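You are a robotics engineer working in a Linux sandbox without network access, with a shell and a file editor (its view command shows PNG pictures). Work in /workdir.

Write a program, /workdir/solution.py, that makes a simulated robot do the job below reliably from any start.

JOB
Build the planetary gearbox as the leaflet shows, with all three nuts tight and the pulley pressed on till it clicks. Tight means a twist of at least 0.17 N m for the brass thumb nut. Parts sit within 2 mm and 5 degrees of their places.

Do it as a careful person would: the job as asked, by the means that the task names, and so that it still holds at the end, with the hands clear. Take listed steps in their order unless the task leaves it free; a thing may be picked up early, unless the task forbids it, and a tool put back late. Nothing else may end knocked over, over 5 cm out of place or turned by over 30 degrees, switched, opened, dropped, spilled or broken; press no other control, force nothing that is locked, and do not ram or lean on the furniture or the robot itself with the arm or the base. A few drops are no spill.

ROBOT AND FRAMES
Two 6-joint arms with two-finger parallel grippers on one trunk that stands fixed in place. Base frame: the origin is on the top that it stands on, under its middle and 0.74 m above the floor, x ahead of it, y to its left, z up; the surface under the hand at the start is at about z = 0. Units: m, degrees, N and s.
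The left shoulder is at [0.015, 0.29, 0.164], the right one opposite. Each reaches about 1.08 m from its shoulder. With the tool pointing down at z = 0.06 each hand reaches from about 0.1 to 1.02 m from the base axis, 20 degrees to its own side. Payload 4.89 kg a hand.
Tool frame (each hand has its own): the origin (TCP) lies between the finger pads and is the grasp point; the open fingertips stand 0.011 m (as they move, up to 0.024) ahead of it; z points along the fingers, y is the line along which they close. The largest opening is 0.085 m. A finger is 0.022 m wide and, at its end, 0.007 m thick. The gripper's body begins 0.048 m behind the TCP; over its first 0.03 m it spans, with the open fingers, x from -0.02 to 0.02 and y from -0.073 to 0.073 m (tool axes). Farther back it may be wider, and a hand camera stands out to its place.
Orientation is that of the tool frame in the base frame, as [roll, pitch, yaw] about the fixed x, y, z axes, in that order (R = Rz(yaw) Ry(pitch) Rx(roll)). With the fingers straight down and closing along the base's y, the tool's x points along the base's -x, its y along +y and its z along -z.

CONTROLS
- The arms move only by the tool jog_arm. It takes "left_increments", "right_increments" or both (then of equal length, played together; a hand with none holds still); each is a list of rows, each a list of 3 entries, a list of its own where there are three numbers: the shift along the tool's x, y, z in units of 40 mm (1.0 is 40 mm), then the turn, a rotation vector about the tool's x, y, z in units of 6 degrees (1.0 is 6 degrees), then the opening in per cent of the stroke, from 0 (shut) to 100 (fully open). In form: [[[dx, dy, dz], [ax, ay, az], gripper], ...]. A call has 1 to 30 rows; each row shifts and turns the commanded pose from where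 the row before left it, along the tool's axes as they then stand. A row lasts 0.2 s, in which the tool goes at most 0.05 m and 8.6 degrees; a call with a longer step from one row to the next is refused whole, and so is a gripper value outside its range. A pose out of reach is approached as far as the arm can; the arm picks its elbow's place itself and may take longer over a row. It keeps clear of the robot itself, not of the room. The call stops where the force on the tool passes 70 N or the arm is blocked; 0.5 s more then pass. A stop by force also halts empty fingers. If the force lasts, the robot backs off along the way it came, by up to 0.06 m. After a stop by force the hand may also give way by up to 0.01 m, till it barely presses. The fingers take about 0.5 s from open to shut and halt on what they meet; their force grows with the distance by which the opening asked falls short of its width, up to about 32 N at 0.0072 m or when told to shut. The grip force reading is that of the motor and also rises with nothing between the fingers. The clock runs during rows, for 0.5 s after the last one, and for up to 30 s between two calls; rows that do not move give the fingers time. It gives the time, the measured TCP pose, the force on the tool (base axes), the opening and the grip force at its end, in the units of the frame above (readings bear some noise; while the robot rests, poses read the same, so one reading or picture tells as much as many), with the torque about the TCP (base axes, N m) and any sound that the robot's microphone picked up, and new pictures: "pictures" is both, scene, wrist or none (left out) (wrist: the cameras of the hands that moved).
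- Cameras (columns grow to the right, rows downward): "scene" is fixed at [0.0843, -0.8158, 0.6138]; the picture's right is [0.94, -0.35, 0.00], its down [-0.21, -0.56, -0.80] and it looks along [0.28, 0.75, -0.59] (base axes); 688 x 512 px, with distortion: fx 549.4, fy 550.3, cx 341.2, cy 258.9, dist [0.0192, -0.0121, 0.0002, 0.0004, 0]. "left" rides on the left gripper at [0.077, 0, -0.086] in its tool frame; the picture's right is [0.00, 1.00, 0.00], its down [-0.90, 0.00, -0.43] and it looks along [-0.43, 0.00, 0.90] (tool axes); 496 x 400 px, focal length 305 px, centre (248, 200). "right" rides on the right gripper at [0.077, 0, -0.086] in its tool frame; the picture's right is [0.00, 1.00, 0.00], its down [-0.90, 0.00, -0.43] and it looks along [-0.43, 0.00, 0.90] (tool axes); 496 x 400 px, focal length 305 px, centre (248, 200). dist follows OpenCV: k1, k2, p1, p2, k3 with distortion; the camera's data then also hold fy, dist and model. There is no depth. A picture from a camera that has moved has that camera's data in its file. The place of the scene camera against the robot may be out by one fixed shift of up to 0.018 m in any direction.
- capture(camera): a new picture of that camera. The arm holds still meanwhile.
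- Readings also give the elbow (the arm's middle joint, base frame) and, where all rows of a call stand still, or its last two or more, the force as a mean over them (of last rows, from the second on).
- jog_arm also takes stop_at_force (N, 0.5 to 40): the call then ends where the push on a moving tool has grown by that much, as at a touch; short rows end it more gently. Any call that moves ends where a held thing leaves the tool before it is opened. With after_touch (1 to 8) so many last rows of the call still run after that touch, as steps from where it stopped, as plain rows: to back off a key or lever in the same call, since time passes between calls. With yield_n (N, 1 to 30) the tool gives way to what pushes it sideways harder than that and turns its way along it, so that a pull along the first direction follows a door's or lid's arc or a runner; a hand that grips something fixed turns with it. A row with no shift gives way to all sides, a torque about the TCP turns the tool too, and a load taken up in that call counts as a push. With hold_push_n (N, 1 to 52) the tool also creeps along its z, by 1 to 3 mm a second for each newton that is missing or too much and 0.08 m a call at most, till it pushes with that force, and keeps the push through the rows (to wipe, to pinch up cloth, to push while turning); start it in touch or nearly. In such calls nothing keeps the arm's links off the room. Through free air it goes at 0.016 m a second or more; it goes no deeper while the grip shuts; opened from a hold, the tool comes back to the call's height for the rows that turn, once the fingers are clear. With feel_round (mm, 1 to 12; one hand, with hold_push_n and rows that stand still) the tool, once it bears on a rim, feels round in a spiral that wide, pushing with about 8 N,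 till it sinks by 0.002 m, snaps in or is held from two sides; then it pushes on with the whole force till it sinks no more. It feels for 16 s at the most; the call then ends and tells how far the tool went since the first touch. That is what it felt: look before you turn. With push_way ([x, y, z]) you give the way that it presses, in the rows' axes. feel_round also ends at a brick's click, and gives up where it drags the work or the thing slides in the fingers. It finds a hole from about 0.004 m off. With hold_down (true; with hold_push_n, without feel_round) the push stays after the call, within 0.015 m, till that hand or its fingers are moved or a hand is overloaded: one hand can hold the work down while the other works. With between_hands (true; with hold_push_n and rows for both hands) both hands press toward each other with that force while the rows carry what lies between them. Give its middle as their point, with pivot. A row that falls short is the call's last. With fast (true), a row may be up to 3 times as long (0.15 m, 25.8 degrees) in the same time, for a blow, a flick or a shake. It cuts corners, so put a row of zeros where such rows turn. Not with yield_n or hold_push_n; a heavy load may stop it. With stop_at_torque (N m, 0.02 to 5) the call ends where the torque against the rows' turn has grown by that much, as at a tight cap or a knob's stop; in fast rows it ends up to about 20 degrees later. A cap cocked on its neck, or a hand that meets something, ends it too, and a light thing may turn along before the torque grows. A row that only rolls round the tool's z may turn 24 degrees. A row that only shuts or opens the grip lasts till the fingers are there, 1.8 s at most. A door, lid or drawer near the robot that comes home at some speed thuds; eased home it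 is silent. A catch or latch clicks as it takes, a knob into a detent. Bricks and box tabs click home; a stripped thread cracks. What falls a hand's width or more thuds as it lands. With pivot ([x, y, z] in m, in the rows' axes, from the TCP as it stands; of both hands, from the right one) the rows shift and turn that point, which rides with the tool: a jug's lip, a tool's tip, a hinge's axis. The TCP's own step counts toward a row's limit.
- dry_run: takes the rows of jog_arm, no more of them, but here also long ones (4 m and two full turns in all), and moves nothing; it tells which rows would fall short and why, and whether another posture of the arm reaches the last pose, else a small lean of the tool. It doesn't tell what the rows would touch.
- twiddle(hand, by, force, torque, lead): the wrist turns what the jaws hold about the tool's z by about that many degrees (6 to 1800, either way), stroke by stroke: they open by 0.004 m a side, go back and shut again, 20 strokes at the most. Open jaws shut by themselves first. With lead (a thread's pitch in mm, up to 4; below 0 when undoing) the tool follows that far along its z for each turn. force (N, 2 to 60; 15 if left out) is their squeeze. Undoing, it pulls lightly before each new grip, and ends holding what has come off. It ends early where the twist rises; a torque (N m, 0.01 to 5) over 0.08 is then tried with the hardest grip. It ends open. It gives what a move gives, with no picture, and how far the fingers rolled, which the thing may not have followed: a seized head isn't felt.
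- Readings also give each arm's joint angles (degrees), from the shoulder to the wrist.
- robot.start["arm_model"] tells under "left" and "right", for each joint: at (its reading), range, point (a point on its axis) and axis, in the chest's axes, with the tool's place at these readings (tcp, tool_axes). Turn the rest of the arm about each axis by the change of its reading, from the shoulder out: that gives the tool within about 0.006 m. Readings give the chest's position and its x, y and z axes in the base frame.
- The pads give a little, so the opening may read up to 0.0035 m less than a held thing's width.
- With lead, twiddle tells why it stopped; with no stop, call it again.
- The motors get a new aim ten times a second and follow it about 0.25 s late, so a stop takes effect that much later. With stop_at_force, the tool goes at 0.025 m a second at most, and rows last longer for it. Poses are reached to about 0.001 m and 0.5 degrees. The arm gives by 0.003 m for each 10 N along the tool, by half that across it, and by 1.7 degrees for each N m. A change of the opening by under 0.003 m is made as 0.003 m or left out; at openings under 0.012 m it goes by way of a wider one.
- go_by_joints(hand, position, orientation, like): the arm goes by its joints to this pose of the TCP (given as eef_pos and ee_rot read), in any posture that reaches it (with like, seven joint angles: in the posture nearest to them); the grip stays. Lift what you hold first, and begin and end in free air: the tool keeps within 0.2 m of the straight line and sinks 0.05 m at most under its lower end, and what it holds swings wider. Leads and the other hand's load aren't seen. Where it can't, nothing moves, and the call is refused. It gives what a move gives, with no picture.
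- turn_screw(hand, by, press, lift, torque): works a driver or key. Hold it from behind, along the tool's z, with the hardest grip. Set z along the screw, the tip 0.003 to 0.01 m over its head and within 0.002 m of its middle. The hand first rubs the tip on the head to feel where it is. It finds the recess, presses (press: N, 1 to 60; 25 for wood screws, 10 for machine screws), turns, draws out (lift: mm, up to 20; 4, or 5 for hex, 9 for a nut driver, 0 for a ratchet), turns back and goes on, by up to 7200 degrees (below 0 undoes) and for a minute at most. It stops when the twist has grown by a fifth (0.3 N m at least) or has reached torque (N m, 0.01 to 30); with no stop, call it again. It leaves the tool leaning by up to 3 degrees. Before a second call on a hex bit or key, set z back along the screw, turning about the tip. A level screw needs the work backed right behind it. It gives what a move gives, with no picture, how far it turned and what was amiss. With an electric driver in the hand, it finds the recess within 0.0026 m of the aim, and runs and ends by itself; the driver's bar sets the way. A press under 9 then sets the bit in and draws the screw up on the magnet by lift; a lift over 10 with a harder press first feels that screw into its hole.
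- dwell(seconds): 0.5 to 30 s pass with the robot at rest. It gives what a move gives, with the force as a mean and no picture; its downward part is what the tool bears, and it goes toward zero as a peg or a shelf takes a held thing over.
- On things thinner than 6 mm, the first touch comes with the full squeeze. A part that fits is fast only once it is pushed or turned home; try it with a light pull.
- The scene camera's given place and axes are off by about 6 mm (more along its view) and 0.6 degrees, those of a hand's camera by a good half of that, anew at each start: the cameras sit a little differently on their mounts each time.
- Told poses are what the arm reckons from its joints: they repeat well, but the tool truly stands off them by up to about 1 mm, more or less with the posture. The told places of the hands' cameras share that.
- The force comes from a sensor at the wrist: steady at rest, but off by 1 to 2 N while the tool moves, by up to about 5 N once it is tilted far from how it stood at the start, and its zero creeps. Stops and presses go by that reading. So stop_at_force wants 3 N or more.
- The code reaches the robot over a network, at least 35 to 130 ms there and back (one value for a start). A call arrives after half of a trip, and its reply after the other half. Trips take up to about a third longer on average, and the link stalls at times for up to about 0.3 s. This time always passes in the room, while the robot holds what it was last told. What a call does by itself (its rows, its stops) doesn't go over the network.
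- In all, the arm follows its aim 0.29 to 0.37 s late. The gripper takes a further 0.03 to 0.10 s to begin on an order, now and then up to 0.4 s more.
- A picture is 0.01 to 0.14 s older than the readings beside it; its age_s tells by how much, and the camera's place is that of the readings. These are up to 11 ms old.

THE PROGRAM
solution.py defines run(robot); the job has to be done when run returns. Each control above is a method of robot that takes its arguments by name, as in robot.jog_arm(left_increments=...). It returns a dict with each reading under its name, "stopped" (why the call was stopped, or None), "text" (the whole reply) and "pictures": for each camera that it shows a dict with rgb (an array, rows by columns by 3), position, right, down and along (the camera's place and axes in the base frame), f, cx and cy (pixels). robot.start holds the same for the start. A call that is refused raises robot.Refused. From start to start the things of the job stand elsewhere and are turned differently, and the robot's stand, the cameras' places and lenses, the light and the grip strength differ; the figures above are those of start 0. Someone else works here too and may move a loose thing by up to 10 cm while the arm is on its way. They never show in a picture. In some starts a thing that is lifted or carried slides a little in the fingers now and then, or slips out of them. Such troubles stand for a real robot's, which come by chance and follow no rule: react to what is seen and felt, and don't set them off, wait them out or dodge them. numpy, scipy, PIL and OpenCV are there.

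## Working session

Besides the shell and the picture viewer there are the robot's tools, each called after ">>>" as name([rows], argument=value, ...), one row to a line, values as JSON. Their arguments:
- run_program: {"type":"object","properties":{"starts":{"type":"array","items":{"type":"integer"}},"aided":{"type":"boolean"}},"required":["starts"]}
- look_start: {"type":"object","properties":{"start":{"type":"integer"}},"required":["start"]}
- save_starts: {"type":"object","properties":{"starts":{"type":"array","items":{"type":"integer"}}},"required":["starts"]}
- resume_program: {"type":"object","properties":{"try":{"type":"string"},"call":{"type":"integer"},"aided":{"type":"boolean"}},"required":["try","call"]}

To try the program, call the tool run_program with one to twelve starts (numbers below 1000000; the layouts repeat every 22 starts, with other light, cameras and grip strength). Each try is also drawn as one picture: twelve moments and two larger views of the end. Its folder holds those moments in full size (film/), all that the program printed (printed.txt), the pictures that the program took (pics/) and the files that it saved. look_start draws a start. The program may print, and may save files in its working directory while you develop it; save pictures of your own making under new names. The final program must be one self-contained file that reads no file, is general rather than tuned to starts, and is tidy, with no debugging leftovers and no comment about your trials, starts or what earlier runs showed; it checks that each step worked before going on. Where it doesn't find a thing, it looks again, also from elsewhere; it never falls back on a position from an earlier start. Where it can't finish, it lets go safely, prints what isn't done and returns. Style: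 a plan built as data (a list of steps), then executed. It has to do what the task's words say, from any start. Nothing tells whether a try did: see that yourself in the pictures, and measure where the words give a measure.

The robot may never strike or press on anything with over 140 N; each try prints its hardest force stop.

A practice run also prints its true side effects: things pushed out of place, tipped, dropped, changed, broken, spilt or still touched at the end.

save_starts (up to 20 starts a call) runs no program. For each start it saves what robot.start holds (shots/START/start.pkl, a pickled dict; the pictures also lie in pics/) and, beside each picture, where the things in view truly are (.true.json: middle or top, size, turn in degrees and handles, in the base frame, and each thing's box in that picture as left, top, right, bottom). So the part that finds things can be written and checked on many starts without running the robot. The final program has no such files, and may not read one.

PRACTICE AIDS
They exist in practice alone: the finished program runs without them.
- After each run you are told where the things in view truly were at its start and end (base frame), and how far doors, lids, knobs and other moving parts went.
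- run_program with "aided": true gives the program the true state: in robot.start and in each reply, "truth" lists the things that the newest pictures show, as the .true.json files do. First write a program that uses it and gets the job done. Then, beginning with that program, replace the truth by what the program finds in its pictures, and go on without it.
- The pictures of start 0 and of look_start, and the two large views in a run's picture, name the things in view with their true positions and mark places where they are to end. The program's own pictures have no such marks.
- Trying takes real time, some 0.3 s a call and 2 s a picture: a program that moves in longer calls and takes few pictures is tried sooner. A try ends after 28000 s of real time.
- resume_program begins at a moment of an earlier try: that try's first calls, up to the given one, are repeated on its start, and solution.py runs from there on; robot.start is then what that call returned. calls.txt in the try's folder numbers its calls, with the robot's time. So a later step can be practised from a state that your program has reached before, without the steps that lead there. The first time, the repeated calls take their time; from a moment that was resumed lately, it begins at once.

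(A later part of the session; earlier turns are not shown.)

```bash
cd /workdir && cat src/p1_shapes.py src/p2_vision.py
```

```text
import itertools
from contextlib import contextmanager
from dataclasses import dataclass, replace
from functools import cache, cached_property

import cv2
import numpy as np
from scipy.spatial import cKDTree
from scipy.spatial.transform import Rotation

# ---------------------------------------------------------------- frames (mm and degrees)

X, Y, Z = np.eye(3)
inv = np.linalg.inv
norm = np.linalg.norm


def frame(x=0.0, y=0.0, z=0.0, yaw=0.0, pitch=0.0, roll=0.0):
    pose = np.eye(4)
    pose[:3, :3] = Rotation.from_euler("xyz", [roll, pitch, yaw], degrees=True).as_matrix()
    pose[:3, 3] = x, y, z
    return pose


def nudged(pose, shift=(0, 0, 0), turn=(0, 0, 0)):
    """The pose shifted, and turned about its own origin, along the outer axes."""
    out = pose.copy()
    out[:3, :3] = Rotation.from_rotvec(np.radians(turn)).as_matrix() @ pose[:3, :3]
    out[:3, 3] += shift
    return out


def turn_of(matrix):
    return Rotation.from_matrix(matrix[:3, :3]).as_rotvec(degrees=True)


def apply(pose, points):
    return np.asarray(points, float) @ pose[:3, :3].T + pose[:3, 3]


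def wrap(angle, period=360.0):
    return (angle + period / 2) % period - period / 2


def unit(angle):
    return np.stack([np.cos(np.radians(angle)), np.sin(np.radians(angle))], -1)


def heading(vector):
    return np.degrees(np.arctan2(vector[1], vector[0]))


def yaw_of(pose):
    return heading(pose[:2, 0])


def lean_of(pose):
    return np.degrees(np.arccos(np.clip(pose[2, 2], -1, 1)))


# ---------------------------------------------------------------- shapes of the parts

def disc(radius, centre=(0, 0)):
    return np.asarray(centre) + radius * unit(np.arange(0, 360, 5.0))


def hull(*outlines):
    return cv2.convexHull(np.vstack(outlines).astype(np.float32))[:, 0].astype(float)


def box(x0, x1, y0, y1):
    return np.array([(x0, y0), (x1, y0), (x1, y1), (x0, y1)], float)


def toothed(count, *corners, start=0.0):
    """A gear's outline; corners are (radius, half width) of a tooth from root to tip."""
    flank = [(r, -np.degrees(w / r)) for r, w in corners]
    tooth = flank + [(r, -a) for r, a in reversed(flank)]
    return np.array([r * unit(start + 360 / count * k + a) for k in range(count) for r, a in tooth])


def along(outline, spacing):
    """Evenly spread points of a closed outline, with their tangents."""
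    steps = np.roll(outline, -1, 0) - outline
    lengths = norm(steps, axis=1)
    ends = np.cumsum(lengths)
    count = max(20, int(ends[-1] / spacing))
    run = (np.arange(count) + 0.5) * ends[-1] / count
    k = np.searchsorted(ends, run)
    tangents = steps[k] / lengths[k, None]
    return outline[k] + tangents * (run - ends[k] + lengths[k])[:, None], tangents


def lifted(points, z):
    return np.column_stack([points, np.full(len(points), z)])


@dataclass
class Prism:
    """An outline drawn out from low to high: added ('body'), taken away ('hole') or painted on ('mark')."""
    role: str
    outline: np.ndarray
    low: float
    high: float
    face: str = "steel"
    side: str = None
    bevel: float = 0.0


class Shape:
    """A solid made of prisms. period is the turn about z after which it looks the same (0: round);
    falls are the rolls at which it can lie when it has fallen over."""

    def __init__(self, prisms, period=0, spacing=1.5, falls=()):
        self.prisms, self.period, self.falls = prisms, period, falls
        self.radius = max(norm(p.outline, axis=1).max() for p in prisms)
        self.height = max(p.high for p in prisms)
        self.levels = np.unique([z for p in prisms for z in (p.low, p.high)])
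        self.grid = max(0.2, self.radius / 320)
        self.half = int(self.radius / self.grid) + 3
        self.slabs = np.zeros((len(self.levels) + 1, 2 * self.half, 2 * self.half), np.uint8)
        for p in prisms:
            corners = np.round((p.outline / self.grid + self.half) * 16).astype(np.int32)
            for k in np.flatnonzero((self.levels > p.low) & (self.levels <= p.high)):
                cv2.fillPoly(self.slabs[k], [corners], int(p.role == "body"), shift=4)
        self.creases = self._creases(spacing)
        self.skin = self._skin(2 * spacing)

    def holds(self, points):
        cells = np.clip(np.round(points[..., :2] / self.grid).astype(int) + self.half, 0, 2 * self.half - 1)
        return self.slabs[np.searchsorted(self.levels, points[..., 2]), cells[..., 1], cells[..., 0]] > 0

    def _creases(self, spacing):
        found = []
        for p in self.prisms:
            points, tangents = along(p.outline, spacing)
            tangents = lifted(tangents, 0)
            outward = np.cross(tangents, Z)
            for z in {p.low, p.high}:
                rim = lifted(points, z)
                filled = sum(self.holds(rim + 2 * self.grid * a * outward + 0.2 * b * Z).astype(int)
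                             for a in (-1, 1) for b in (-1, 1))
                keep = (filled % 2 == 1) | (p.role == "mark")
                found.append(np.c_[rim, tangents, rim - p.bevel * outward][keep])
        return np.vstack(found)

    def _skin(self, spacing):
        """Points spread over the surface."""
        marks = np.arange(-self.radius, self.radius, 1.5 * spacing)
        plane = np.array(list(itertools.product(marks, marks)))
        faces = [lifted(plane[self.holds(lifted(plane, z - 0.1)) != self.holds(lifted(plane, z + 0.1))], z)
                 for z in self.levels]
        walls = [lifted(along(p.outline, spacing)[0], z) for p in self.prisms if p.role != "mark"
                 for z in np.linspace(p.low, p.high, int((p.high - p.low) / spacing / 2) + 2)]
        return np.vstack(faces + walls)

    def resting(self, roll, yaw=0.0):
        """The pose in which it lies on the table at this roll, with its middle over the origin."""
        pose = frame(yaw=yaw, roll=roll)
        return nudged(pose, [*-self.height / 2 * pose[:2, 2], -apply(pose, self.skin)[:, 2].min()])

    def edges(self, eye):
        """Rows of (point, tangent, point as it shows): creases, and round bodies' flanks as seen from eye."""
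        found = [self.creases]
        for p in self.prisms:
            centre = p.outline.mean(0)
            radii = norm(p.outline - centre, axis=1)
            away = norm(eye[:2] - centre)
            if p.role == "body" and np.ptp(radii) < 1e-6 and len(radii) > 4 and away > 1.5 * radii[0]:
                levels = np.arange(p.low + 1.5, p.high - 1, 1.5)
                for sign in (-1, 1):
                    angle = heading(eye[:2] - centre) + sign * np.degrees(np.arccos(radii[0] / away))
                    line = np.c_[np.tile(centre + (radii[0] + 0.3) * unit(angle), (len(levels), 1)), levels]
                    found.append(np.c_[line, np.tile(Z, (len(levels), 1)), line - np.r_[0.3 * unit(angle), 0]])
        return np.vstack(found)


STUD_CIRCLE, PIN_CIRCLE = 54.0, 27.0
STUD_ANGLES, PIN_ANGLES = (90, 210, 330), (30, 150, 270)
STUDS = [STUD_CIRCLE * unit(a) for a in STUD_ANGLES]
PIN_HOLES = [PIN_CIRCLE * unit(a) for a in PIN_ANGLES]
FLANGE = hull(disc(51), *[disc(8.5, c) for c in STUDS])
RING_TEETH, PLANET_TEETH, SUN_TEETH = 42, 15, 12


def bearing(outer, inner, height, seal, paint):
    return Shape([Prism("body", disc(outer), 0, height, "steel", "mirror"),
                  *[Prism("mark", disc(r), z, z, face) for z in (0, height)
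                    for r, face in zip(seal, (paint, "steel"))],
                  Prism("hole", disc(inner), 0, height, "mirror")], falls=(90,))


SHAPES = {
    "housing": Shape([Prism("body", FLANGE, 0, 29.3, "dark", "mirror"),
                      Prism("hole", disc(42.2), 13.6, 29.3, "dark"),
                      Prism("hole", disc(21.4), 7.5, 13.6, "dark"),
                      Prism("hole", disc(15), 0, 7.5, "mirror"),
                      *[Prism("body", disc(2.8, c), 29.3, 69, "steel", "mirror", 0.4) for c in STUDS]], 120, 3),
    "large bearing": bearing(21, 10, 12, (18, 13), "dark"),
    "carrier": Shape([Prism("body", disc(10), 0, 20, "steel", "mirror"),
                      Prism("body", hull(*[disc(9, c) for c in PIN_HOLES]), 20, 29, "steel", "mirror"),
                      *[Prism("hole", disc(4.2, c), 23, 29, "mirror") for c in PIN_HOLES],
                      Prism("body", disc(5), 29, 42, "steel", bevel=0.2)], 120, falls=(-57, -143)),
    "pin": Shape([Prism("body", disc(4), 0, 30, "steel", "mirror", 0.3)], falls=(90,)),
    "ring gear": Shape([Prism("body", FLANGE, 0, 14, "steel", "mirror"),
                        Prism("hole", toothed(RING_TEETH, (40.8, 2.6), (42.6, 1.8), (44.1, 1.0), start=90),
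                              0, 14, "open"),
                        *[Prism("hole", disc(3.1, c), 0, 14, "mirror") for c in STUDS]], 120, 2.5),
    "planet gear": Shape([Prism("body", toothed(PLANET_TEETH, (12.7, 1.5), (16.3, 0.6)), 0, 12, "brass"),
                          Prism("body", disc(9), 12, 22, "brass"),
                          Prism("hole", disc(4.1), 0, 22, "brass")], 24, 1.2, (90, 180)),
    "sun gear": Shape([Prism("body", toothed(SUN_TEETH, (10, 1.6), (13.4, 0.5)), 0, 12, "dark", "mirror"),
                       Prism("body", disc(6), 12, 46, "steel", "mirror"),
                       Prism("body", disc(5), 46, 59, "steel", "mirror", 0.2)], 30, 1.2, (100,)),
    "cover": Shape([Prism("body", FLANGE, 0, 18, "blue"),
                    *[Prism("hole", disc(3.25, c), 0, 18, "blue") for c in STUDS],
                    Prism("body", disc(21), 18, 28, "blue"),
                    Prism("hole", disc(16.2), 22, 28, "blue"),
                    Prism("hole", disc(8), 0, 22, "mirror")], 120, 2.5),
    "thumb nut": Shape([Prism("body", disc(6.5), 0, 5, "brass"),
                        Prism("body", disc(10.9), 5, 14, "brass", bevel=0.4),
                        Prism("hole", disc(3.05), 0, 14, "brass")], falls=(48, 90, 180)),
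    "small bearing": bearing(16, 6, 10, (13.5, 8.7), "red"),
    "pulley": Shape([Prism("body", disc(17), 0, 1, "mirror"),
                     Prism("body", disc(15.2), 1, 15, "steel", "mirror"),
                     Prism("body", disc(17), 15, 16),
                     Prism("hole", disc(5.05), 0, 16, "mirror")], falls=(90,)),
    "shaft rest": Shape([Prism("body", box(-85, 85, -22, 22), 0, 22)], 180, 3),
    "leaflet": Shape([Prism("body", box(0, 328, -210, 210), -1, 0)], 360, 5),
    "stand": Shape([Prism("body", disc(50), 0, 25), Prism("body", disc(41), 25, 78),
                    Prism("body", box(-125, 79, -31, 31), 78, 103), Prism("body", disc(20, (-8, 0)), 103, 190),
                    Prism("body", disc(35, (-35, 0)), 190, 380)], 360, 3),
}
LEAFLET_SLOPE = 54.0


@dataclass(eq=False)
class Thing:
    """A thing at its pose; detail is in pixels to the millimetre of the picture in which it was found."""
    kind: str
    pose: np.ndarray
    score: float = 0.0
    detail: float = 0.0

    @property
    def shape(self):
        return SHAPES[self.kind]

    @property
    def middle(self):
        return apply(self.pose, [0, 0, self.shape.height / 2])

    @property
    def skin(self):
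        return apply(self.pose, self.shape.skin)

    def at(self, pose):
        return replace(self, pose=pose)


def finger_reach(gap):
    """How far the fingertips stand ahead of the TCP at this opening."""
    return np.sqrt(56.6 ** 2 - (gap / 2 - 5.4) ** 2) - 31.9


def finger_blocks(gap):
    """Boxes (x0, x1, y0, y1, z0, z1) in the tool frame that enclose pad, finger and linkage on either side."""
    tip, face = finger_reach(gap), gap / 2
    half = [(11, face, face + 6.5, tip - 38, tip),
            (8, face + 6.5, face + 13, tip - 40, tip - 6),
            (15, face - 1, face + 22, tip - 55, tip - 37),
            (19, min(face, 6), face + 31, tip - 75, tip - 46),
            (19, 6, 58 + face * 0.36, -92, tip - 46 - max(0, 24 - face))]
    return [(-x, x, *sorted((s * y0, s * y1)), z0, z1) for s in (-1, 1) for x, y0, y1, z0, z1 in half]


# ---------------------------------------------------------------- measuring in pictures

RAY = np.r_[0.7, 1.1, 1.6, np.arange(2.2, 30, 1.0), np.arange(30, 110, 2.0)]
ON_TABLE = (8, 8, 0, 0, 0, 8)

# How much a pixel speaks for a surface if it looks like: mat, light, dark, brass, blue, red.
SURFACES = {"open": (0, 0, 0, 0, 0, 0),
            "steel": (-1, 1, 0.1, -1, -1, -0.3),
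            "mirror": (-0.05, 0.45, 0.5, -0.2, -0.2, -0.2),
            "dark": (-0.7, 0.25, 1, -1, -1, -1),
            "brass": (-1, -0.5, 0.3, 1, -1, 0),
            "blue": (-1, -0.7, 0.3, -1, 1, -1),
            "red": (-1, -0.2, -0.3, -0.3, -1, 1.5)}
LABELS = {name: k + 1 for k, name in enumerate(SURFACES)}


def ramp(values, low, high):
    return np.clip((values - low) / (high - low), 0, 1)


def grown(mask, pixels):
    return cv2.distanceTransform((mask == 0).astype(np.uint8), cv2.DIST_L2, 5) <= pixels + 0.5


class View:
    """A hand camera's picture, with the pose of the tool and the camera's mount on it."""

    def __init__(self, picture, tool, mount, gap):
        self.picture, self.rgb, self.tool, self.mount, self.gap = picture, picture["rgb"], tool, mount, gap
        self.focal, self.centre = picture["f"], np.array([picture["cx"], picture["cy"]]) - 0.5
        self.tones = cv2.GaussianBlur(np.sqrt(self.rgb.astype(np.float32) * 255), (0, 0), 0.6)
        dx, dy = (cv2.Sobel(self.tones, -1, *d) / 8 for d in ((1, 0), (0, 1)))
        self.tensor = np.dstack([(dx * dx).sum(2), (dx * dy).sum(2), (dy * dy).sum(2)])
        self.grain = np.sqrt(np.median(self.tensor[..., 0] + self.tensor[..., 2]))
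        fingers = np.zeros(self.rgb.shape[:2], np.uint8)
        for x0, x1, y0, y1, z0, z1 in finger_blocks(gap):
            corners = list(itertools.product((x0, x1), (y0, y1), (max(z0, -70), z1)))
            cv2.fillConvexPoly(fingers, hull(self.project(corners, inv(mount))).astype(np.int32), 1)
        self.clear = np.pad(~grown(fingers, 3)[4:-4, 4:-4], 4)

    @property
    def camera(self):
        return self.tool @ self.mount

    def project(self, points, seen=None):
        """Pixels of points; seen takes them to the camera's frame (from the base frame if left out)."""
        local = apply(inv(self.camera) if seen is None else seen, points)
        return self.centre + self.focal * local[..., :2] / np.maximum(local[..., 2:], 1.0)

    def ground(self, pixels, z=0.0):
        """Where the rays through pixels meet the level z."""
        camera = self.camera
        rays = lifted((np.atleast_2d(pixels) - self.centre) / self.focal, 1) @ camera[:3, :3].T
        return camera[:3, 3] + rays * (z - camera[2, 3]) / np.minimum(rays[:, 2:], -0.02)

    def detail(self, point):
        """Pixels to the millimetre at that point."""
        return self.focal / max(apply(inv(self.camera), point)[2], 100.0)

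    def sample(self, image, pixels):
        cells = np.clip(np.round(pixels).astype(int), 0, np.array(self.clear.shape[::-1]) - 1)
        return image[cells[..., 1], cells[..., 0]]

    def share_shown(self, thing):
        return self.sample(self.clear, self.project(thing.skin)).mean()
< truncated lines 342-362 >
...er, other * (1 - dark), other * dark, *shares]).astype(np.float32)

    @cached_property
    def gains(self):
        """For each kind of surface, how much each pixel speaks for it."""
        return np.moveaxis(self.looks @ np.float32(list(SURFACES.values())).T, 2, 0) * self.clear

    def paint(self, thing, corner=(0, 0), size=None, scale=1.0):
        """The thing's surfaces as labels, in a window of the picture."""
        canvas = np.zeros(self.clear.shape if size is None else size[::-1], np.uint8)
        seen = inv(self.camera) @ thing.pose
        from_above = inv(seen)[2, 3] > thing.shape.height / 2
        prisms = thing.shape.prisms
        if not from_above:
            prisms = [p for p in prisms[::-1] if p.role == "body"] + [p for p in prisms if p.role != "body" and p.low == 0]
        for p in prisms:
            far, near = (((self.project(lifted(p.outline, z), seen) - corner + 0.5) * scale - 0.5) * 16
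                         for z in ((p.low, p.high) if from_above else (p.high, p.low)))
            if p.role == "body":
                cv2.fillConvexPoly(canvas, hull(far, near).astype(np.int32), LABELS[p.side or p.face], shift=4)
            if p.high > 0 or not from_above:
                cv2.fillPoly(canvas, [near.astype(np.int32)], LABELS[p.face], shift=4)
        return canvas

    def edges(self, thing, others=()):
        """The thing's edge points that are in sight, with their pixels and the normals there."""
        seen = inv(self.camera) @ thing.pose
        eye = inv(seen)[:3, 3]
        rows = thing.shape.edges(eye)
        rows = rows[self.sample(self.clear, self.project(rows[:, 6:], seen))]
        for solid in [thing, *others]:
            toward = eye - rows[:, :3]
            rays = rows[:, None, :3] + RAY[:, None] * (toward / norm(toward, axis=1)[:, None])[:, None]
            rows = rows[~solid.shape.holds(apply(inv(solid.pose) @ thing.pose, rays)).any(1)]
        pixels = self.project(rows[:, 6:], seen)
        run = self.project(rows[:, 6:] + 0.1 * rows[:, 3:6], seen) - pixels
        normals = run[:, ::-1] * [1, -1] / np.maximum(norm(run, axis=1), 1e-9)[:, None]
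        return apply(thing.pose, rows[:, 6:]), pixels, normals

    def support(self, pixels, normals):
        """How well each pixel lies on an edge with that normal, from 0 to 1."""
        grid = pixels.reshape(-1, len(normals), 2).astype(np.float32)
        xx, xy, yy = np.moveaxis(cv2.remap(self.tensor, grid, None, cv2.INTER_LINEAR), 2, 0)
        nx, ny = normals.T
        across = np.maximum(xx * nx * nx + 2 * xy * nx * ny + yy * ny * ny, 0)
        strength = np.maximum(np.sqrt(across) - np.sqrt(np.maximum(xx + yy - across, 0)), 0)
        return strength / (strength + 3 + 2 * self.grain)

    def nearest_edges(self, pixels, normals, reach):
        """The edge found along each normal within reach pixels, with a weight."""
        steps = np.arange(-reach - 1, reach + 1.01, 0.25)
        lines = pixels[:, None] + steps[:, None] * normals[:, None]
        tangents = normals[:, None, ::-1] * [1, -1]
        profile = sum(cv2.remap(self.tones, (lines + k * tangents).astype(np.float32), None, cv2.INTER_CUBIC)
                      for k in (-1, 0, 1)) / 3
        slope, steps = norm(profile[:, 6:] - profile[:, :-6], axis=2) / 1.5, steps[4:-4]
        left, mid, right = slope[:, :-2], slope[:, 1:-1], slope[:, 2:]
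        peaks = mid * ((mid >= left) & (mid > right))
        best = np.arange(len(pixels)), (np.sqrt(peaks) * np.exp(-(steps / reach) ** 2)).argmax(1)
        bend = np.minimum(left[best] - 2 * mid[best] + right[best], -1e-6)
        offset = steps[best[1]] + np.clip(0.125 * (left[best] - right[best]) / bend, -0.25, 0.25)
        return pixels + offset[:, None] * normals, peaks[best] ** 2 / (peaks[best] ** 2 + (4 + 3 * self.grain) ** 2)


def edge_score(thing, view, others=()):
    _, pixels, normals = view.edges(thing, others)
    return view.support(pixels, normals).mean() if len(pixels) >= 12 else 0.0


def spread(reaches, axes=(X, Y), step=0.5):
    """A grid of shifts along the axes."""
    marks = [np.arange(-reach, reach + step / 2, step) for reach in reaches]
    return np.array(list(itertools.product(*marks))) @ np.array(axes)


def search(thing, view, shifts, turns=(0,), others=()):
    """The thing at the best of the poses that these shifts and turns about its own axis give."""
    best = 0.0, thing
    for turn in turns:
        turned = thing.at(thing.pose @ frame(yaw=turn))
        points, _, normals = view.edges(turned, others)
        if len(points) >= 12:
            scores = view.support(view.project(points + shifts[:, None]), normals).mean(1)
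            if scores.max() > best[0]:
                best = scores.max(), thing.at(nudged(turned.pose, shifts[scores.argmax()]))
    return best[1]


def fit(group, views, freedom=ON_TABLE, others=(), reaches=(3, 2, 1.5, 1.5), mount_freedom=(0,) * 6):
    """Lays the edges of a rigid group of things on those in the views, and gives the group so moved. Freedom is
    the expected error, as three shifts and three turns. With mount_freedom the views' mount is corrected as well."""
    sigma = np.array([*freedom, *mount_freedom], float)
    free = np.flatnonzero(sigma)
    mount, pivot, change = views[0].mount, frame(*group[0].middle), np.zeros(12)

    def motion(x):
        return nudged(pivot, x[:3], x[3:6]) @ inv(pivot)

    def misfit(x, matches):
        seen_from, moved = mount @ nudged(np.eye(4), x[6:9], x[9:]), motion(x) @ inv(motion(change))
        return np.concatenate([((view.project(points, inv(view.tool @ seen_from) @ moved) - found) * normals).sum(1)
                               for view, points, normals, found, _ in matches])

    for reach in reaches:
        placed, matches = [thing.at(motion(change) @ thing.pose) for thing in group], []
        for view, thing in itertools.product(views, placed):
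            points, pixels, normals = view.edges(thing, [*others, *(t for t in placed if t is not thing)])
            if len(points) >= 12:
                matches.append((view, points, normals, *view.nearest_edges(pixels, normals, reach)))
        if not matches:
            break
        trust = np.concatenate([m[-1] for m in matches])
        base = misfit(change, matches)
        slopes = np.array([(misfit(change + 0.01 * np.eye(12)[k], matches) - base) / 0.01 for k in free]).T
        step = np.zeros(len(free))
        for _ in range(5):
            weighted = slopes.T * trust / (1 + ((base + slopes @ step) / (0.3 * reach)) ** 2)
            step = -np.linalg.solve(weighted @ slopes + np.diag(sigma[free] ** -2.0),
                                    weighted @ base + change[free] / sigma[free] ** 2)
        change[free] += step
        if any(mount_freedom):
            for view in views:
                view.mount = mount @ nudged(np.eye(4), change[6:9], change[9:])
    return [thing.at(motion(change) @ thing.pose) for thing in group]


# ---------------------------------------------------------------- finding things in pictures

WORK_AREA = (-60, 650, -560, 560)


@cache
def attitudes(kind):
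    """The poses, by roll, in which a thing of this kind may lie."""
    shape = SHAPES[kind]
    upright = np.arange(0, shape.period, 8) if shape.period > 100 else [0]
    return {roll: [shape.resting(roll, yaw) for yaw in (np.arange(0, 360, 15) if roll % 180 else upright)]
            for roll in (0, *shape.falls)}


def best_match(view, gains, centre, extent, kind, poses):
    """Slides the kind's picture in these poses over the pixels within extent of centre; gives the best gain and
    the thing that has it."""
    shape, centre = SHAPES[kind], np.round(centre).astype(int)
    size = np.hypot(shape.radius, shape.height / 2)
    radius = 1.3 * size * view.detail(view.ground(centre, shape.height / 2)[0])
    shrink = max(1, int(radius / 18))
    half = int(radius / shrink) + 2
    slack = (extent // shrink + half // 2 + 1).astype(int)
    corner = centre - (half + slack) * shrink
    window = np.float32([[1, 0, -corner[0]], [0, 1, -corner[1]]]), tuple((2 * (half + slack) * shrink).tolist())
    maps, best = {}, (-np.inf, None)
    for pose in poses:
        level = apply(pose, [0, 0, shape.height / 2])[2]
        anchor = view.ground(centre, level)[0] * [1, 1, 0]
        labels = view.paint(Thing(kind, nudged(pose, anchor)), centre - half * shrink, (2 * half, 2 * half), 1 / shrink)
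        total = np.zeros(2 * slack[::-1] + 1, np.float32)
        for label in np.unique(labels[labels > 0]):
            if label not in maps:
                maps[label] = cv2.resize(cv2.warpAffine(gains[label - 1], *window), None, fx=1 / shrink, fy=1 / shrink,
                                         interpolation=cv2.INTER_AREA)
            total += cv2.matchTemplate(maps[label], (labels == label).astype(np.float32), cv2.TM_CCORR)
        _, gain, _, peak = cv2.minMaxLoc(total)
        if gain * shrink ** 2 > best[0]:
            place = view.ground(centre + (peak - slack) * shrink, level)[0] * [1, 1, 0]
            best = gain * shrink ** 2, Thing(kind, nudged(pose, place), detail=view.detail(place))
    return best


def refined(thing, view, others=()):
    """The thing with its edges laid on the picture's, and with the score of that."""
    period = thing.shape.period
    turns = np.arange(-15, 15, 1.5 if period > 100 else 3) if period else (0,)
    thing = search(thing, view, spread((3, 3), step=0.75 if period > 100 else 0.5), turns, others)
    thing, = fit([thing], [view], others=others, reaches=(5, 3, 2, 1.5, 1.5) if period > 100 else (2, 1.5, 1.5))
    return replace(thing, score=edge_score(thing, view, others))


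def relocate(thing, view, reach, others=()):
    """An upright flanged part, found again within about that reach of where it was thought to be."""
    poses = [frame(z=thing.pose[2, 3], yaw=yaw_of(thing.pose) + turn) for turn in range(-56, 60, 8)]
    for distance in (reach, 0):
        extent = np.full(2, distance * view.detail(thing.middle))
        thing = best_match(view, view.gains, view.project(thing.middle), extent, thing.kind, poses)[1]
    return refined(thing, view, others)


def identify(view, gains, blob, kinds):
    """The thing that explains a blob best, or None."""
    pixels = np.argwhere(blob)[:, ::-1]
    centre, extent = (pixels.min(0) + pixels.max(0)) / 2, np.ptp(pixels, axis=0) / 2
    square = view.detail(view.ground(centre)[0]) ** 2
    evidence = dict(zip(SURFACES, np.maximum(gains[:, blob], 0).sum(1) / square))
    matches = []
    for kind in kinds:
        shape = SHAPES[kind]
        if 0.15 < max(evidence[p.face] for p in shape.prisms if p.role == "body") / shape.radius ** 2 \
                and blob.sum() / square < 12 * shape.radius * max(shape.radius, shape.height):
            matches += [best_match(view, gains, centre, extent, kind, poses) for poses in attitudes(kind).values()]
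    top = max([gain for gain, _ in matches], default=0)
    rated = []
    for gain, thing in sorted(matches, key=lambda m: -m[0])[:5]:
        if gain > max(0.7 * top, 3):
            thing = refined(thing, view)
            labels = view.paint(thing)
            gain = sum(gains[k - 1][labels == k].sum() for k in LABELS.values())
            rated.append((gain / top + thing.score + 0.08 * (lean_of(thing.pose) < 5), thing))
    return max(rated, key=lambda r: r[0])[1] if rated else None


def detect(view, kinds, known=()):
    """The things of these kinds that stand wholly in view, apart from the known ones."""
    free = view.clear.copy()
    for thing in known:
        free &= ~grown(view.paint(thing) > 0, 3 + 4 * view.detail(thing.pose[:3, 3]))
    x, y = view.ground(np.indices(free.shape)[::-1].reshape(2, -1).T).T[:2].reshape(2, *free.shape)
    gains = view.gains * free
    left = free & (view.looks[..., 0] < 0.6) & (WORK_AREA[0] < x) & (x < WORK_AREA[1]) & (WORK_AREA[2] < y) & (y < WORK_AREA[3])
    found = []
    for _ in range(40):
        count, blobs, stats, _ = cv2.connectedComponentsWithStats(left.astype(np.uint8))
        if count < 2 or stats[1:, 4].max() < 8:
            break
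        blob = blobs == 1 + stats[1:, 4].argmax()
        thing = identify(view, gains, blob, kinds)
        covered = grown(view.paint(thing) > LABELS["open"], 2 + 3 * thing.detail) if thing else blob
        if thing is None or thing.score < 0.3 or view.share_shown(thing) < 0.9 or not (covered & blob).any():
            covered |= blob
        else:
            found.append(thing)
        left &= ~covered
        gains *= ~covered
    return found


def is_gone(thing, view):
    """Whether the view shows bare mat where the thing should be."""
    solid = view.paint(thing) > 0
    near = grown(solid, 6 * view.detail(thing.middle))
    if not solid.any() or view.share_shown(thing) < 0.95:
        return False
    return (near & (view.looks[..., 0] < 0.7)).sum() < 0.1 * solid.sum()


def find_leaflet(views):
    """The leaflet, by the lower edge and the sides with which it stands out from the mat."""
    def rim(inset):
        return [(inset, y, 0) for y in np.linspace(-200, 200, 15)] + \
               [(x, side * (210 - inset), 0) for x in (15, 30, 50, 70, 90) for side in (-1, 1)]

    points = np.array(rim(9) + rim(40) + rim(-9))
    wanted = np.repeat([-1, -1, 2], len(points) // 3)
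    shifts = spread((160, 320), step=8) + [470, 0, 0]
    best = -np.inf, None
    for yaw in range(-20, 21, 4):
        pose = frame(yaw=yaw, pitch=-LEAFLET_SLOPE)
        places = apply(pose, points) + shifts[:, None]
        scores = sum(v.sample((v.looks[..., 0] - 0.5) * v.clear, v.project(places)) @ wanted for v in views)
        if scores.max() > best[0]:
            best = scores.max(), nudged(pose, shifts[scores.argmax()])
    return fit([Thing("leaflet", best[1])], views, reaches=(12, 9, 6, 4, 3))[0]



def find_mount(part, views):
    """The camera's place on the hand, from views of a large part from all sides; None if they do not agree."""
    sightings = [relocate(part, view, 20) for view in views]
    x, y, *slip = np.linalg.lstsq(np.vstack([np.c_[np.eye(2), -view.tool[:2, :2]] for view in views]),
                                  np.concatenate([thing.middle[:2] for thing in sightings]), rcond=None)[0]
    for view in views:
        view.mount = nudged(view.mount, [*slip, 0])
    part = part.at(frame(x, y, 0, yaw_of(max(sightings, key=lambda thing: thing.score).pose)))
    for reaches in ((8, 6, 4, 3, 2), (3, 2, 1.5, 1.5)):
        part = max((part.at(part.pose @ frame(yaw=turn)) for turn in np.arange(-9, 10, 1.5)),
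                   key=lambda thing: sum(edge_score(thing, view) for view in views))
        part, = fit([part], views, reaches=reaches, mount_freedom=(5, 5, 5, 1, 1, 1))
    LOG("calibration", part.kind, fmt(part.pose), fmt(views[0].mount), np.round([edge_score(part, v) for v in views], 2))  #D
    return views[0].mount if min(edge_score(part, view) for view in views) > 0.45 else None
```

```bash
cd /workdir && cat src/p3_arm.py src/p4_grips.py dev/hook.py dev/util.py dev/p1.py dev/sv.py dev/ed.py
```

```text
# ---------------------------------------------------------------- the arms

STROKE = 85.3
WRIST = 242.0
HAND_BLOCKS = [(-28, 28, -42, 42, -98, -48), (-38, 38, -38, 38, -200, -98), (-54, 102, -20, 20, -120, -80),
               (-58, 58, -58, 58, -300, -185)]


class Trouble(Exception):
    """Something went wrong that another look or another try may mend."""


class Missing(Exception):
    """The job cannot go on."""


def tool_down(x, y, z, yaw, pitch=0.0):
    return frame(x, y, z, yaw, pitch, 180)


def raised(pose, height):
    return nudged(pose, [0, 0, height])


def at_height(pose, z):
    return raised(pose, z - pose[2, 3])


def between(start, end, share):
    whole = inv(start) @ end
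    return start @ nudged(np.eye(4), share * whole[:3, 3], share * turn_of(whole))


class Arm:
    """One arm with its gripper and camera."""

    def __init__(self, robot, side, readings):
        self.robot, self.side, self.readings = robot, side, readings
        self.base = np.array(robot.start["arm_model"][side]["point"][0][:2]) * 1000
        self.sign = np.sign(self.base[1])
        self.opening = min(self.gap, STROKE)
        self.mount = frame(77, 0, -86, pitch=-25.5) @ frame(yaw=90)

    def read(self, name):
        return np.array(self.readings[f"{self.side}_{name}"], float)

    @property
    def tool(self):
        roll, pitch, yaw = self.read("ee_rot")
        return frame(*self.read("eef_pos") * 1000, yaw, pitch, roll)

    @property
    def gap(self):
        return float(self.read("grip_width")) * 1000

    def plane(self, out):
        """The heading of the arm's plane when its wrist stands at out from the base."""
        return heading(out) + self.sign * np.degrees(np.arcsin(127 / max(norm(out), 130)))

    def polar(self, pose):
        """The pose as (the wrist's distance and bearing from the base, height, wrist turn, lean out, lean across)."""
        out = apply(pose, [0, 0, -WRIST])[:2] - self.base
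        local = frame(yaw=-self.plane(out))[:3, :3] @ pose[:3, :3] @ frame(roll=180)[:3, :3]
        lean_out, lean_across, turn = Rotation.from_matrix(local).as_euler("YXZ", degrees=True)
        bearing = wrap(heading(out) + 60 * self.sign) - 60 * self.sign
        return np.array([norm(out), bearing, pose[2, 3], wrap(turn - 180), lean_out, lean_across])

    def pose_at(self, radius, bearing, z, turn, lean_out, lean_across):
        out = radius * unit(bearing)
        pose = frame(yaw=self.plane(out), pitch=lean_out) @ frame(roll=lean_across) @ tool_down(0, 0, 0, turn + 180)
        pose[:3, 3] = *(self.base + out + WRIST * pose[:2, 2]), z
        return pose

    def sweep(self, start, end, step=44.0):
        """Poses from start to end round the arm's base, without winding the wrist past its stop."""
        a, b = self.polar(start), self.polar(end)
        probe = [self.pose_at(*q) for q in np.linspace(a, b, 11)]
        moves = [inv(p) @ q for p, q in zip(probe, probe[1:])]
        count = int(10 * max(max(norm(m[:3, 3]) / step, norm(turn_of(m)) / 8) for m in moves)) + 1
        return [self.pose_at(*q) for q in np.linspace(a, b, count + 1)[1:]]

    def suits(self, pose):
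        """Whether the pose lies in the part of the table where this arm works with ease."""
        radius, _, _, turn, _, _ = self.polar(pose)
        across = np.clip(0.8 * (pose[0, 3] - 50), 0, 190)
        return 255 < radius < 900 and abs(turn) < 150 and self.sign * pose[1, 3] > -across

    def overlook(self, point, height=250.0):
        """A pose from which the camera has the point and its surroundings in view."""
        out = point[:2] - self.base
        out *= np.clip(norm(out), 270, 850) / norm(out)
        return tool_down(*self.base + out, height, self.plane(out) + 180)

    def clearance(self, tool, gap, points, load=None):
        """How far hand, wrist and load keep from the points and from the table, with the tool at this pose."""
        across = np.r_[unit(self.plane(apply(tool, [0, 0, -WRIST])[:2] - self.base) + 90), 0] @ tool[:3, :3]
        knuckle = -WRIST * Z - 100 * np.cross(Z, across) / norm(across[:2])
        blocks = finger_blocks(gap) + HAND_BLOCKS
        blocks += [np.c_[c - 55, c + 55].ravel() for c in (knuckle, knuckle + 120 * self.sign * across)]
        if load is not None:
            blocks += [np.c_[load.skin.min(0), load.skin.max(0)].ravel()]
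        low, high = np.array(blocks)[:, ::2], np.array(blocks)[:, 1::2]
        local = apply(inv(tool), points)
        local = local[((local > low.min(0) - 30) & (local < high.max(0) + 30)).all(1)][:, None]
        apart = norm(np.maximum(np.maximum(low - local, local - high), 0), axis=2).min(initial=30)
        return apart, tool[2, 3] + np.minimum(low * tool[2, :3], high * tool[2, :3]).sum(1).min()

    def rows(self, poses, step, turn):
        """Rows for jog_arm that lead through the poses."""
        stations = [self.tool]
        for pose in poses:
            start = stations[-1]
            whole = inv(start) @ pose
            count = int(max(norm(whole[:3, 3]) / step, norm(turn_of(whole)) / turn)) + 1
            stations += [between(start, pose, (k + 1) / count) for k in range(count)]
        moves = [inv(a) @ b for a, b in zip(stations, stations[1:])]
        return [[(m[:3, 3] / 40).tolist(), (turn_of(m) / 6).tolist(), self.opening / STROKE * 100] for m in moves]

    def call(self, control, **arguments):
        reply = getattr(self.robot, control)(**arguments)
        self.readings.update(reply)
        return reply

    def jog(self, *poses, step=48.0, turn=8.4, rest=1, **options):
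        """Moves through the poses and stands still for some rows; gives the robot's last reply."""
        rows = self.rows(poses, step, turn) + [[[0, 0, 0], [0, 0, 0], self.opening / STROKE * 100]] * rest
        while True:
            batch, rows = rows[:30], rows[30:]
            extras = {name: value for name, value in options.items() if name != "pictures" or not rows}
            reply = self.call("jog_arm", **{f"{self.side}_increments": batch}, **extras)
            if reply["stopped"] or not rows:
                return reply

    def move(self, *poses, **options):
        """Moves through free air; where the tool does not get to the end, it goes back the way it came."""
        way = [self.tool, *poses]
        reply = self.jog(*poses, **options)
        if reply["stopped"]:
            raise Trouble(f"the {self.side} arm was stopped: {reply['stopped']}")
        left = [norm((self.tool - pose)[:3, 3]) + 1.5 * norm(turn_of(inv(self.tool) @ pose)) for pose in way]
        if left[-1] > 10:
            LOG("short", fmt(self.tool), fmt(way[-1]), self.read("joint angles"), said(self))  #D
            self.jog(*way[np.argmin(left)::-1], step=30)
            raise Trouble(f"the {self.side} arm fell short")
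        return reply

    def settle(self, pose):
        """Takes up what the joints' play has left over of the way to the pose."""
        for _ in range(2):
            if norm((self.tool - pose)[:2, 3]) > 0.4:
                self.move(pose)

    def reaches(self, pose):
        """Whether the arm can get to the pose from where it stands."""
        way = self.sweep(self.tool, raised(pose, 100))[::-6][::-1] + [pose]
        try:
            reply = self.robot.dry_run(**{f"{self.side}_increments": self.rows(way, 400, 90)})
        except self.robot.Refused:
            return False
        return "every row is in reach" in reply["text"]

    def grip(self, opening):
        self.opening = float(np.clip(opening, 0, STROKE))
        self.jog()

    def look(self, *poses, **options):
        """Moves through the poses, comes to rest and takes a picture."""
        reply = self.move(*poses, rest=4 if poses else 1, pictures="wrist", **options)
        return View(reply["pictures"][self.side], self.tool, self.mount, self.gap)


# ---------------------------------------------------------------- ways to hold a part

@dataclass(frozen=True)
class Neck:
    """Where the pads can hold a part: it has this width from low to high, across each of the closings."""
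    width: float
    low: float
    high: float
    offset: float = 0.0
    closings: tuple = tuple(range(0, 180, 15))

    def point(self, closing, z):
        return np.r_[self.offset * unit(closing), z]


NECKS = {
    "housing": [Neck(10.3, 14, 29, 45.85, PIN_ANGLES)],
    "large bearing": [Neck(42, 0, 12)],
    "carrier": [Neck(10, 29, 42), Neck(20, 0, 20)],
    "pin": [Neck(8, 0, 30)],
    "ring gear": [Neck(23.2, 0, 14, 50.9, STUD_ANGLES)],
    "planet gear": [Neck(18, 12, 22), Neck(32, 0, 12)],
    "sun gear": [Neck(12, 12, 46)],
    "cover": [Neck(42, 18, 28)],
    "thumb nut": [Neck(22, 5, 14)],
    "small bearing": [Neck(32, 0, 10)],
    "pulley": [Neck(34, 0, 16)],
}
WEIGHTS = {"housing": 6.0, "ring gear": 3.0, "cover": 3.0}
SAME_BOTH_ENDS = ("large bearing", "pin", "small bearing", "pulley")


@dataclass
class Hold:
    """A tool pose that holds a part. A relay only serves to set the part down again, in the pose 'landing'."""
    part: Thing
    tool: np.ndarray
    width: float
    cost: float
    landing: np.ndarray = None
    spare: float = 14.0
    arm: Arm = None


def ends_up(part):
    """The part, and the same part described the other way up if its two ends are alike."""
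    flipped = part.at(part.pose @ frame(z=part.shape.height, roll=180))
    return [p for p in (part, flipped) if lean_of(p.pose) < 100] if part.kind in SAME_BOTH_ENDS else [part]


def on_table(shape, pose):
    """The pose moved so that the shape rests on the table with its middle over the origin."""
    turned = nudged(pose, -apply(pose, [0, 0, shape.height / 2]))
    return raised(turned, -apply(turned, shape.skin)[:, 2].min())


def fitting_holds(part, tip):
    """Holds along the part's axis, with the fingertips this far above its foot."""
    neck = NECKS[part.kind][0]
    for end, closing, side in itertools.product(ends_up(part), neck.closings, (-90, 90)):
        if lean_of(end.pose) < 62:
            grip = tool_down(*neck.point(closing, tip + finger_reach(neck.width)), closing + side)
            yield Hold(end, end.pose @ grip, neck.width, 0.0)


def pad_place(part, neck, closing, axes, landing):
    """The tool pose with these axes that has most of the neck between the pads, and that length."""
    middle = neck.point(closing, (neck.low + neck.high) / 2)
    to_tool = axes.T @ part.pose[:3, :3]
    line = np.arange(neck.low, neck.high, 0.5)[:, None] * Z - middle[2] * Z
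    line, skin = line @ to_tool.T, (part.shape.skin - middle) @ to_tool.T
    wider = skin[(abs(skin[:, 1]) > neck.width / 2 + 0.8) & (abs(skin[:, 1]) < neck.width / 2 + 13)]
    tips = spread((20, 24), (X, Z), 1.0)

    def within(points, margin):
        return (abs(points[:, 0] - tips[:, :1]) < 11 + margin) & (points[:, 2] < tips[:, 2:] + margin)

    length = within(line, -0.5).sum(1) / 2 * ~within(wider, 1.2).any(1)
    for pose in (part.pose, landing):
        up = pose[2, :3] @ to_tool.T
        length *= apply(pose, middle)[2] + tips @ up - 11 * abs(up[0]) > 1.0
    best = np.argmax(np.minimum(length, 14) - 0.05 * norm(tips, axis=1))
    tool = np.eye(4)
    tool[:3, :3], tool[:3, 3] = axes, apply(part.pose, middle) + axes @ (tips[best] - finger_reach(neck.width) * Z)
    return tool, length[best]


def relay_holds(part):
    """Holds, most of them slanted, by which the part can be set down elsewhere and more nearly upright."""
    for end, neck in itertools.product(ends_up(part), NECKS[part.kind]):
        tilt = lean_of(end.pose)
        level = heading(np.cross(Z, end.pose[:3, 2]) @ end.pose[:3, :3])
        lying = 20 < tilt < 160
        for closing, side in itertools.product([level] if lying else neck.closings, (-1, 1)):
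            across = end.pose[:3, :3] @ np.r_[unit(closing), 0]
            hinge = across if tilt > 20 else end.pose[:3, :3] @ np.r_[unit(level), 0]
            for goal in {0, *map(abs, end.shape.falls)}:
                if not -10 < tilt - goal < 110:
                    continue
                turn = Rotation.from_rotvec(np.radians(goal - tilt) * hinge).as_matrix()
                landing = on_table(end.shape, nudged(end.pose, turn=(goal - tilt) * hinge))
                for lean in range(-60, 61, 5) if lying else (-60, -45, -35, -25, 0, 25, 35, 45, 60):
                    axes = nudged(tool_down(0, 0, 0, heading(across) + 90 * side), turn=lean * across)[:3, :3]
                    lean_after = np.degrees(np.arccos(np.clip(-(turn @ axes)[2, 2], -1, 1)))
                    if lean_after < 61:
                        tool, length = pad_place(end, neck, closing, axes, landing)
                        if length >= 3:
                            cost = 20 + goal / 3 + (lean ** 2 + lean_after ** 2) / 600 - min(length, 8)
                            yield Hold(end, tool, neck.width, cost, landing)



import pickle,sys,time,traceback
RESUME=None; STOP=99; SKIP=()
_G={}; _T0=time.time()
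def LOG(*a):
    print('[%d %.0fs %.0fr]'%(_G['robot'].n,_G['rd'].get('time_s',0),time.time()-_T0),*a,file=_G['log'])
def said(arm): return [l[:150] for l in arm.readings['text'].split('\n') if not l.startswith(('left','right','time','chest','pictures'))]
def truth_of(arm,t):
    c=[q for q in arm.readings.get('truth',[]) if NAMES.get(q['name'],q['name'])==t.kind]
    if c: q=min(c,key=lambda q:norm(np.array(q['centre'][:2])*1000-t.middle[:2])); return q['centre'],q['foot_top_z'],q['yaw'],q['tilt']
def HOOK(g,rem):
    _G.update(robot=g.arm.robot,rd=g.arm.readings,views=[])
    if RESUME:
        S=pickle.load(open(RESUME,'rb')); g.arm.robot.n=S['n']; rem=rem[S['k']:]
        for k in('fixed','loose','built'): setattr(g,k,[Thing(*t) for t in S[k]])
        for a in g.arms: a.mount,a.opening=S[a.side]
        g.arm=g.arms[S['arm']]
    return g,[s for s in rem if PLAN.index(s) not in SKIP]
def SAVE(g,rem):
    k=PLAN.index(rem[0]); LOG('=====',k,rem[0].kind)
    pickle.dump(dict(n=_G['robot'].n,k=k,arm=g.arms.index(g.arm),**{a.side:(a.mount,a.opening) for a in g.arms},**{n:[(t.kind,t.pose,t.score,t.detail) for t in getattr(g,n)] for n in('fixed','loose','built')}),open('state%d.pkl'%k,'wb'))
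    if k>=STOP: raise Missing('dev stop')
_look=Arm.look
def look(self,*p,**o):
    v=_look(self,*p,**o); _G['views'].append((_G['robot'].n,self.side,v.rgb,v.tool,v.mount,v.gap,self.readings.get('truth'))); return v
Arm.look=look
_call=Arm.call
def call(self,c,**k):
    r=_call(self,c,**k); x=[l for l in said(self) if 'changed by as much' not in l and c!='twiddle']
    if x: LOG('   said',x)
    return r
Arm.call=call
_run=run
def run(robot):
    _G['log']=open('log.txt','w',buffering=1); r=Counting(robot)
    if RESUME: r.start=dict(r.start,arm_model=pickle.load(open('/workdir/shots/0/start.pkl','rb'))['arm_model'])
    global print
    import builtins
    def print(*a,**k):
        if 'file' not in k: LOG('PRINT',*a)
        builtins.print(*a,**k)
    try: _run(r)
    except Exception: traceback.print_exc(file=_G['log']); raise
    finally: pickle.dump(_G['views'],open('views.pkl','wb'))
import pickle,sys
NAMES={'gearbox housing':'housing','planet carrier':'carrier','planet pin':'pin','gearbox cover':'cover','brass thumb nut':'thumb nut','belt pulley':'pulley'}
def truths(tr):
    out=[]
    for t in tr:
        k=NAMES.get(t['name'],t['name']); p=frame(t['centre'][0]*1000,t['centre'][1]*1000,t['foot_top_z'][0]*1000,t['yaw'])
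        if k in('housing','ring gear','cover'): p=p@frame(0,-5.7)
        if k=='carrier': p=p@frame(0,6.7)
        out.append((k,p))
    return out
def fmt(p):
    r,pi,y=Rotation.from_matrix(p[:3,:3]).as_euler('xyz',degrees=True)
    return '(%.2f %.2f %.2f | r%.1f p%.1f y%.1f)'%(*p[:3,3],wrap(r,180),pi,y)
class Counting:
    def __init__(s,r): s.r=r; s.start=r.start; s.Refused=r.Refused; s.n=0; s.log=[]
    def __getattr__(s,k):
        def f(**kw):
            s.n+=1; return getattr(s.r,k)(**kw)
        return f
import sys,pickle,time; sys.path[:0]=['/workdir','/workdir/dev']
import solution as core; from solution import *
core.LOG=print
exec(open('/workdir/dev/util.py').read())
def V(r):
    return View(dict(rgb=r[2],f=305.,cx=248.,cy=200.),r[3],r[4],r[5])
def load(run):
    return {r[0]:r for r in pickle.load(open('/workdir/runs/%s/views.pkl'%run,'rb'))}
def state(run,k):
    S=pickle.load(open('/workdir/runs/%s/state%d.pkl'%(run,k),'rb'))
    return {n:[Thing(*t) for t in S[n]] for n in('fixed','loose','built')}
def draw(v,things,z=2,occl=True):
    im=cv2.resize(v.rgb[...,::-1].copy(),None,fx=z,fy=z,interpolation=cv2.INTER_CUBIC)
    for t in things:
        _,px,_=v.edges(t,[o for o in things if o is not t] if occl else ())
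        for p in px: cv2.circle(im,tuple(np.round((p+.5)*z-.5).astype(int)),1,(0,0,255),-1)
    return im
core.fmt=fmt
# python dev/sv.py run n1 n2 ... [-s scale] -> v/sv.png
import pickle,sys,numpy as np,cv2
a=sys.argv[1:]; sc=1.0
if '-s' in a: i=a.index('-s'); sc=float(a[i+1]); del a[i:i+2]
V=pickle.load(open('/workdir/runs/%s/views.pkl'%a[0],'rb')); ns=list(map(int,a[1:]))
if not ns: print([(v[0],v[1][0]) for v in V]); sys.exit()
ims=[]
for v in V:
    if v[0] in ns:
        im=cv2.resize(v[2][...,::-1].copy(),None,fx=sc,fy=sc,interpolation=cv2.INTER_CUBIC); cv2.putText(im,'%d %s'%(v[0],v[1]),(4,16),0,0.6,(0,0,255),2); ims.append(im)
w=3 if sc<=1 else 2
while len(ims)%w and len(ims)>w: ims.append(ims[0]*0)
cv2.imwrite('/workdir/v/sv.png',np.vstack([np.hstack(ims[i:i+w]) for i in range(0,len(ims),w)]))
def sub(f,a,b):
    f='/workdir/src/'+{1:'p1_shapes',2:'p2_vision',3:'p3_arm',4:'p4_grips',5:'p5_table',6:'p6_build'}[f]+'.py'
    s=open(f).read(); assert s.count(a)==1,(f,s.count(a),a); open(f,'w').write(s.replace(a,b))
def cut(f,a,b,new):
    f='/workdir/src/'+{1:'p1_shapes',2:'p2_vision',3:'p3_arm',4:'p4_grips',5:'p5_table',6:'p6_build'}[f]+'.py'
    s=open(f).read(); assert s.count(a)==1,(f,s.count(a),a); i=s.index(a); j=s.index(b,i+1) if b else len(s); open(f,'w').write(s[:i]+new+s[j:])
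```

```bash
cd /workdir && grep -v "found" runs/015_start3/log.txt | cut -c1-260 | head -60
```

```text
[14 50s 76r] calibration housing (317.71 -36.08 0.00 | r0.0 p0.0 y64.0) (77.70 0.60 -87.91 | r-25.7 p-0.0 y89.7) [0.6  0.61 0.6  0.65]
[19 76s 109r] calibration housing (318.26 -35.62 0.00 | r0.0 p0.0 y63.8) (74.95 -2.15 -87.38 | r-25.4 p-0.2 y89.7) [0.64 0.61 0.63 0.62]
[19 76s 125r] ===== 0 housing
[19 76s 125r] ===== 1 large bearing
[22 94s 140r] hold left (174.06 191.84 29.31 | r0.0 p0.0 y149.6) 42 14 direct part (174.06 191.84 0.00 | r0.0 p0.0 y-0.4)
[25 101s 146r] grip 41.6 err (0.43 0.40 -0.09 | r0.1 p0.0 y0.1) None
[26 106s 154r] held (-0.43 0.00 29.40 | r0.1 p0.1 y149.9) best (0.07 -0.08 29.40 | r0.1 p0.1 y149.9) other (-0.43 -0.05 29.74 | r-0.4 p1.2 y149.9) [0.7  0.72] ([0.37, 0.026, 0.092], [0.086, 0.098], 52.0, 0) [370.5  25.7  92. ]
[26 106s 154r] gearbox by housing (0.32 -1.57 0.00 | r0.0 p0.0 y-0.4) 0.64
[28 110s 160r] lowered (-0.13 -0.50 -4.50 | r-0.2 p0.1 y0.1) [-1.2  0.7  0.1]
[29 114s 167r] rubbed 0.7 (-0.09 0.02 -4.50 | r-0.1 p0.2 y-0.0) [-1.2  1.3  4.8]
[30 115s 170r] lowered (-0.09 -0.40 0.00 | r-0.1 p0.1 y0.1) [-0.5  0.1  0.3]
[33 120s 175r] gearbox by housing (-0.09 0.09 0.00 | r0.0 p0.0 y0.2) 0.66
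[33 120s 175r] placed (-0.08 0.09 0.53 | r0.4 p-0.3 y-0.0) 0.89 ([0.318, -0.036, 0.014], [0.008, 0.02], 52.0, 0)
[33 120s 175r] ===== 2 carrier
[36 125s 183r] hold left (225.87 95.73 38.34 | r-56.9 p-3.8 y86.4) 10 14 direct part (272.15 94.82 8.28 | r-56.9 p-3.8 y86.4)
[39 134s 190r] grip 10.0 err (-0.46 0.68 0.70 | r0.2 p0.1 y-0.2) None
[40 141s 200r] held (0.41 0.00 54.50 | r-0.2 p-0.1 y0.2) best (1.55 -0.47 55.45 | r0.2 p-0.2 y-0.7) other (0.68 -0.16 56.47 | r-0.6 p-0.8 y-1.3) [0.52 0.54] ([0.281, -0.103, 0.105], [0.081, 0.129], -174.0, 4) [ 282.  -109.8  106.4]
[40 141s 200r] gearbox by housing (0.51 0.43 0.00 | r0.0 p0.0 y-0.4) 0.6
[42 146s 207r] lowered (1.06 0.36 -16.45 | r-0.0 p0.4 y0.1) [ 0.1  0.6 -1.8]
[43 149s 216r] rubbed 0.7 (-1.58 0.05 -15.90 | r-0.1 p0.4 y-0.1) [-0.5 -0.9  4.2]
[44 150s 218r] lowered (-0.34 0.32 -0.36 | r-0.0 p0.1 y0.1) [-0.1  0.3  1. ]
[47 155s 225r] gearbox by housing (-0.42 -0.43 0.00 | r0.0 p0.0 y0.0) 0.65
[47 155s 225r] carrier (-0.02 -0.19 1.00 | r0.0 p0.0 y1.6)
[47 155s 225r] placed (0.44 0.05 2.65 | r0.5 p1.0 y-0.1) 0.79 ([0.318, -0.029, 0.022], [0.001, 0.043], -175.0, 0)
[48 159s 229r] gearbox by housing (0.09 0.32 0.00 | r0.0 p0.0 y0.2) 0.61
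[48 159s 229r] carrier (0.15 0.22 1.00 | r0.0 p0.0 y1.0)
[48 159s 229r] placed (0.05 -0.01 3.89 | r-1.0 p0.3 y0.4) 0.79 ([0.318, -0.029, 0.022], [0.001, 0.043], -175.0, 0)
[49 164s 233r] gearbox by housing (0.06 -0.41 0.00 | r0.0 p0.0 y-0.0) 0.61
[49 164s 233r] carrier (-0.33 0.34 1.00 | r0.0 p0.0 y1.8)
[49 164s 233r] placed (-0.03 -0.23 3.78 | r-0.8 p-0.9 y-0.3) 0.78 ([0.318, -0.029, 0.022], [0.001, 0.043], -175.0, 0)
[78 290s 368r] PRINT Stopped: no carrier is to be seen. Not done: carrier, pin, pin, pin, ring gear, planet gear, planet gear, planet gear, sun gear, cover, thumb nut, small bearing, pulley.
```

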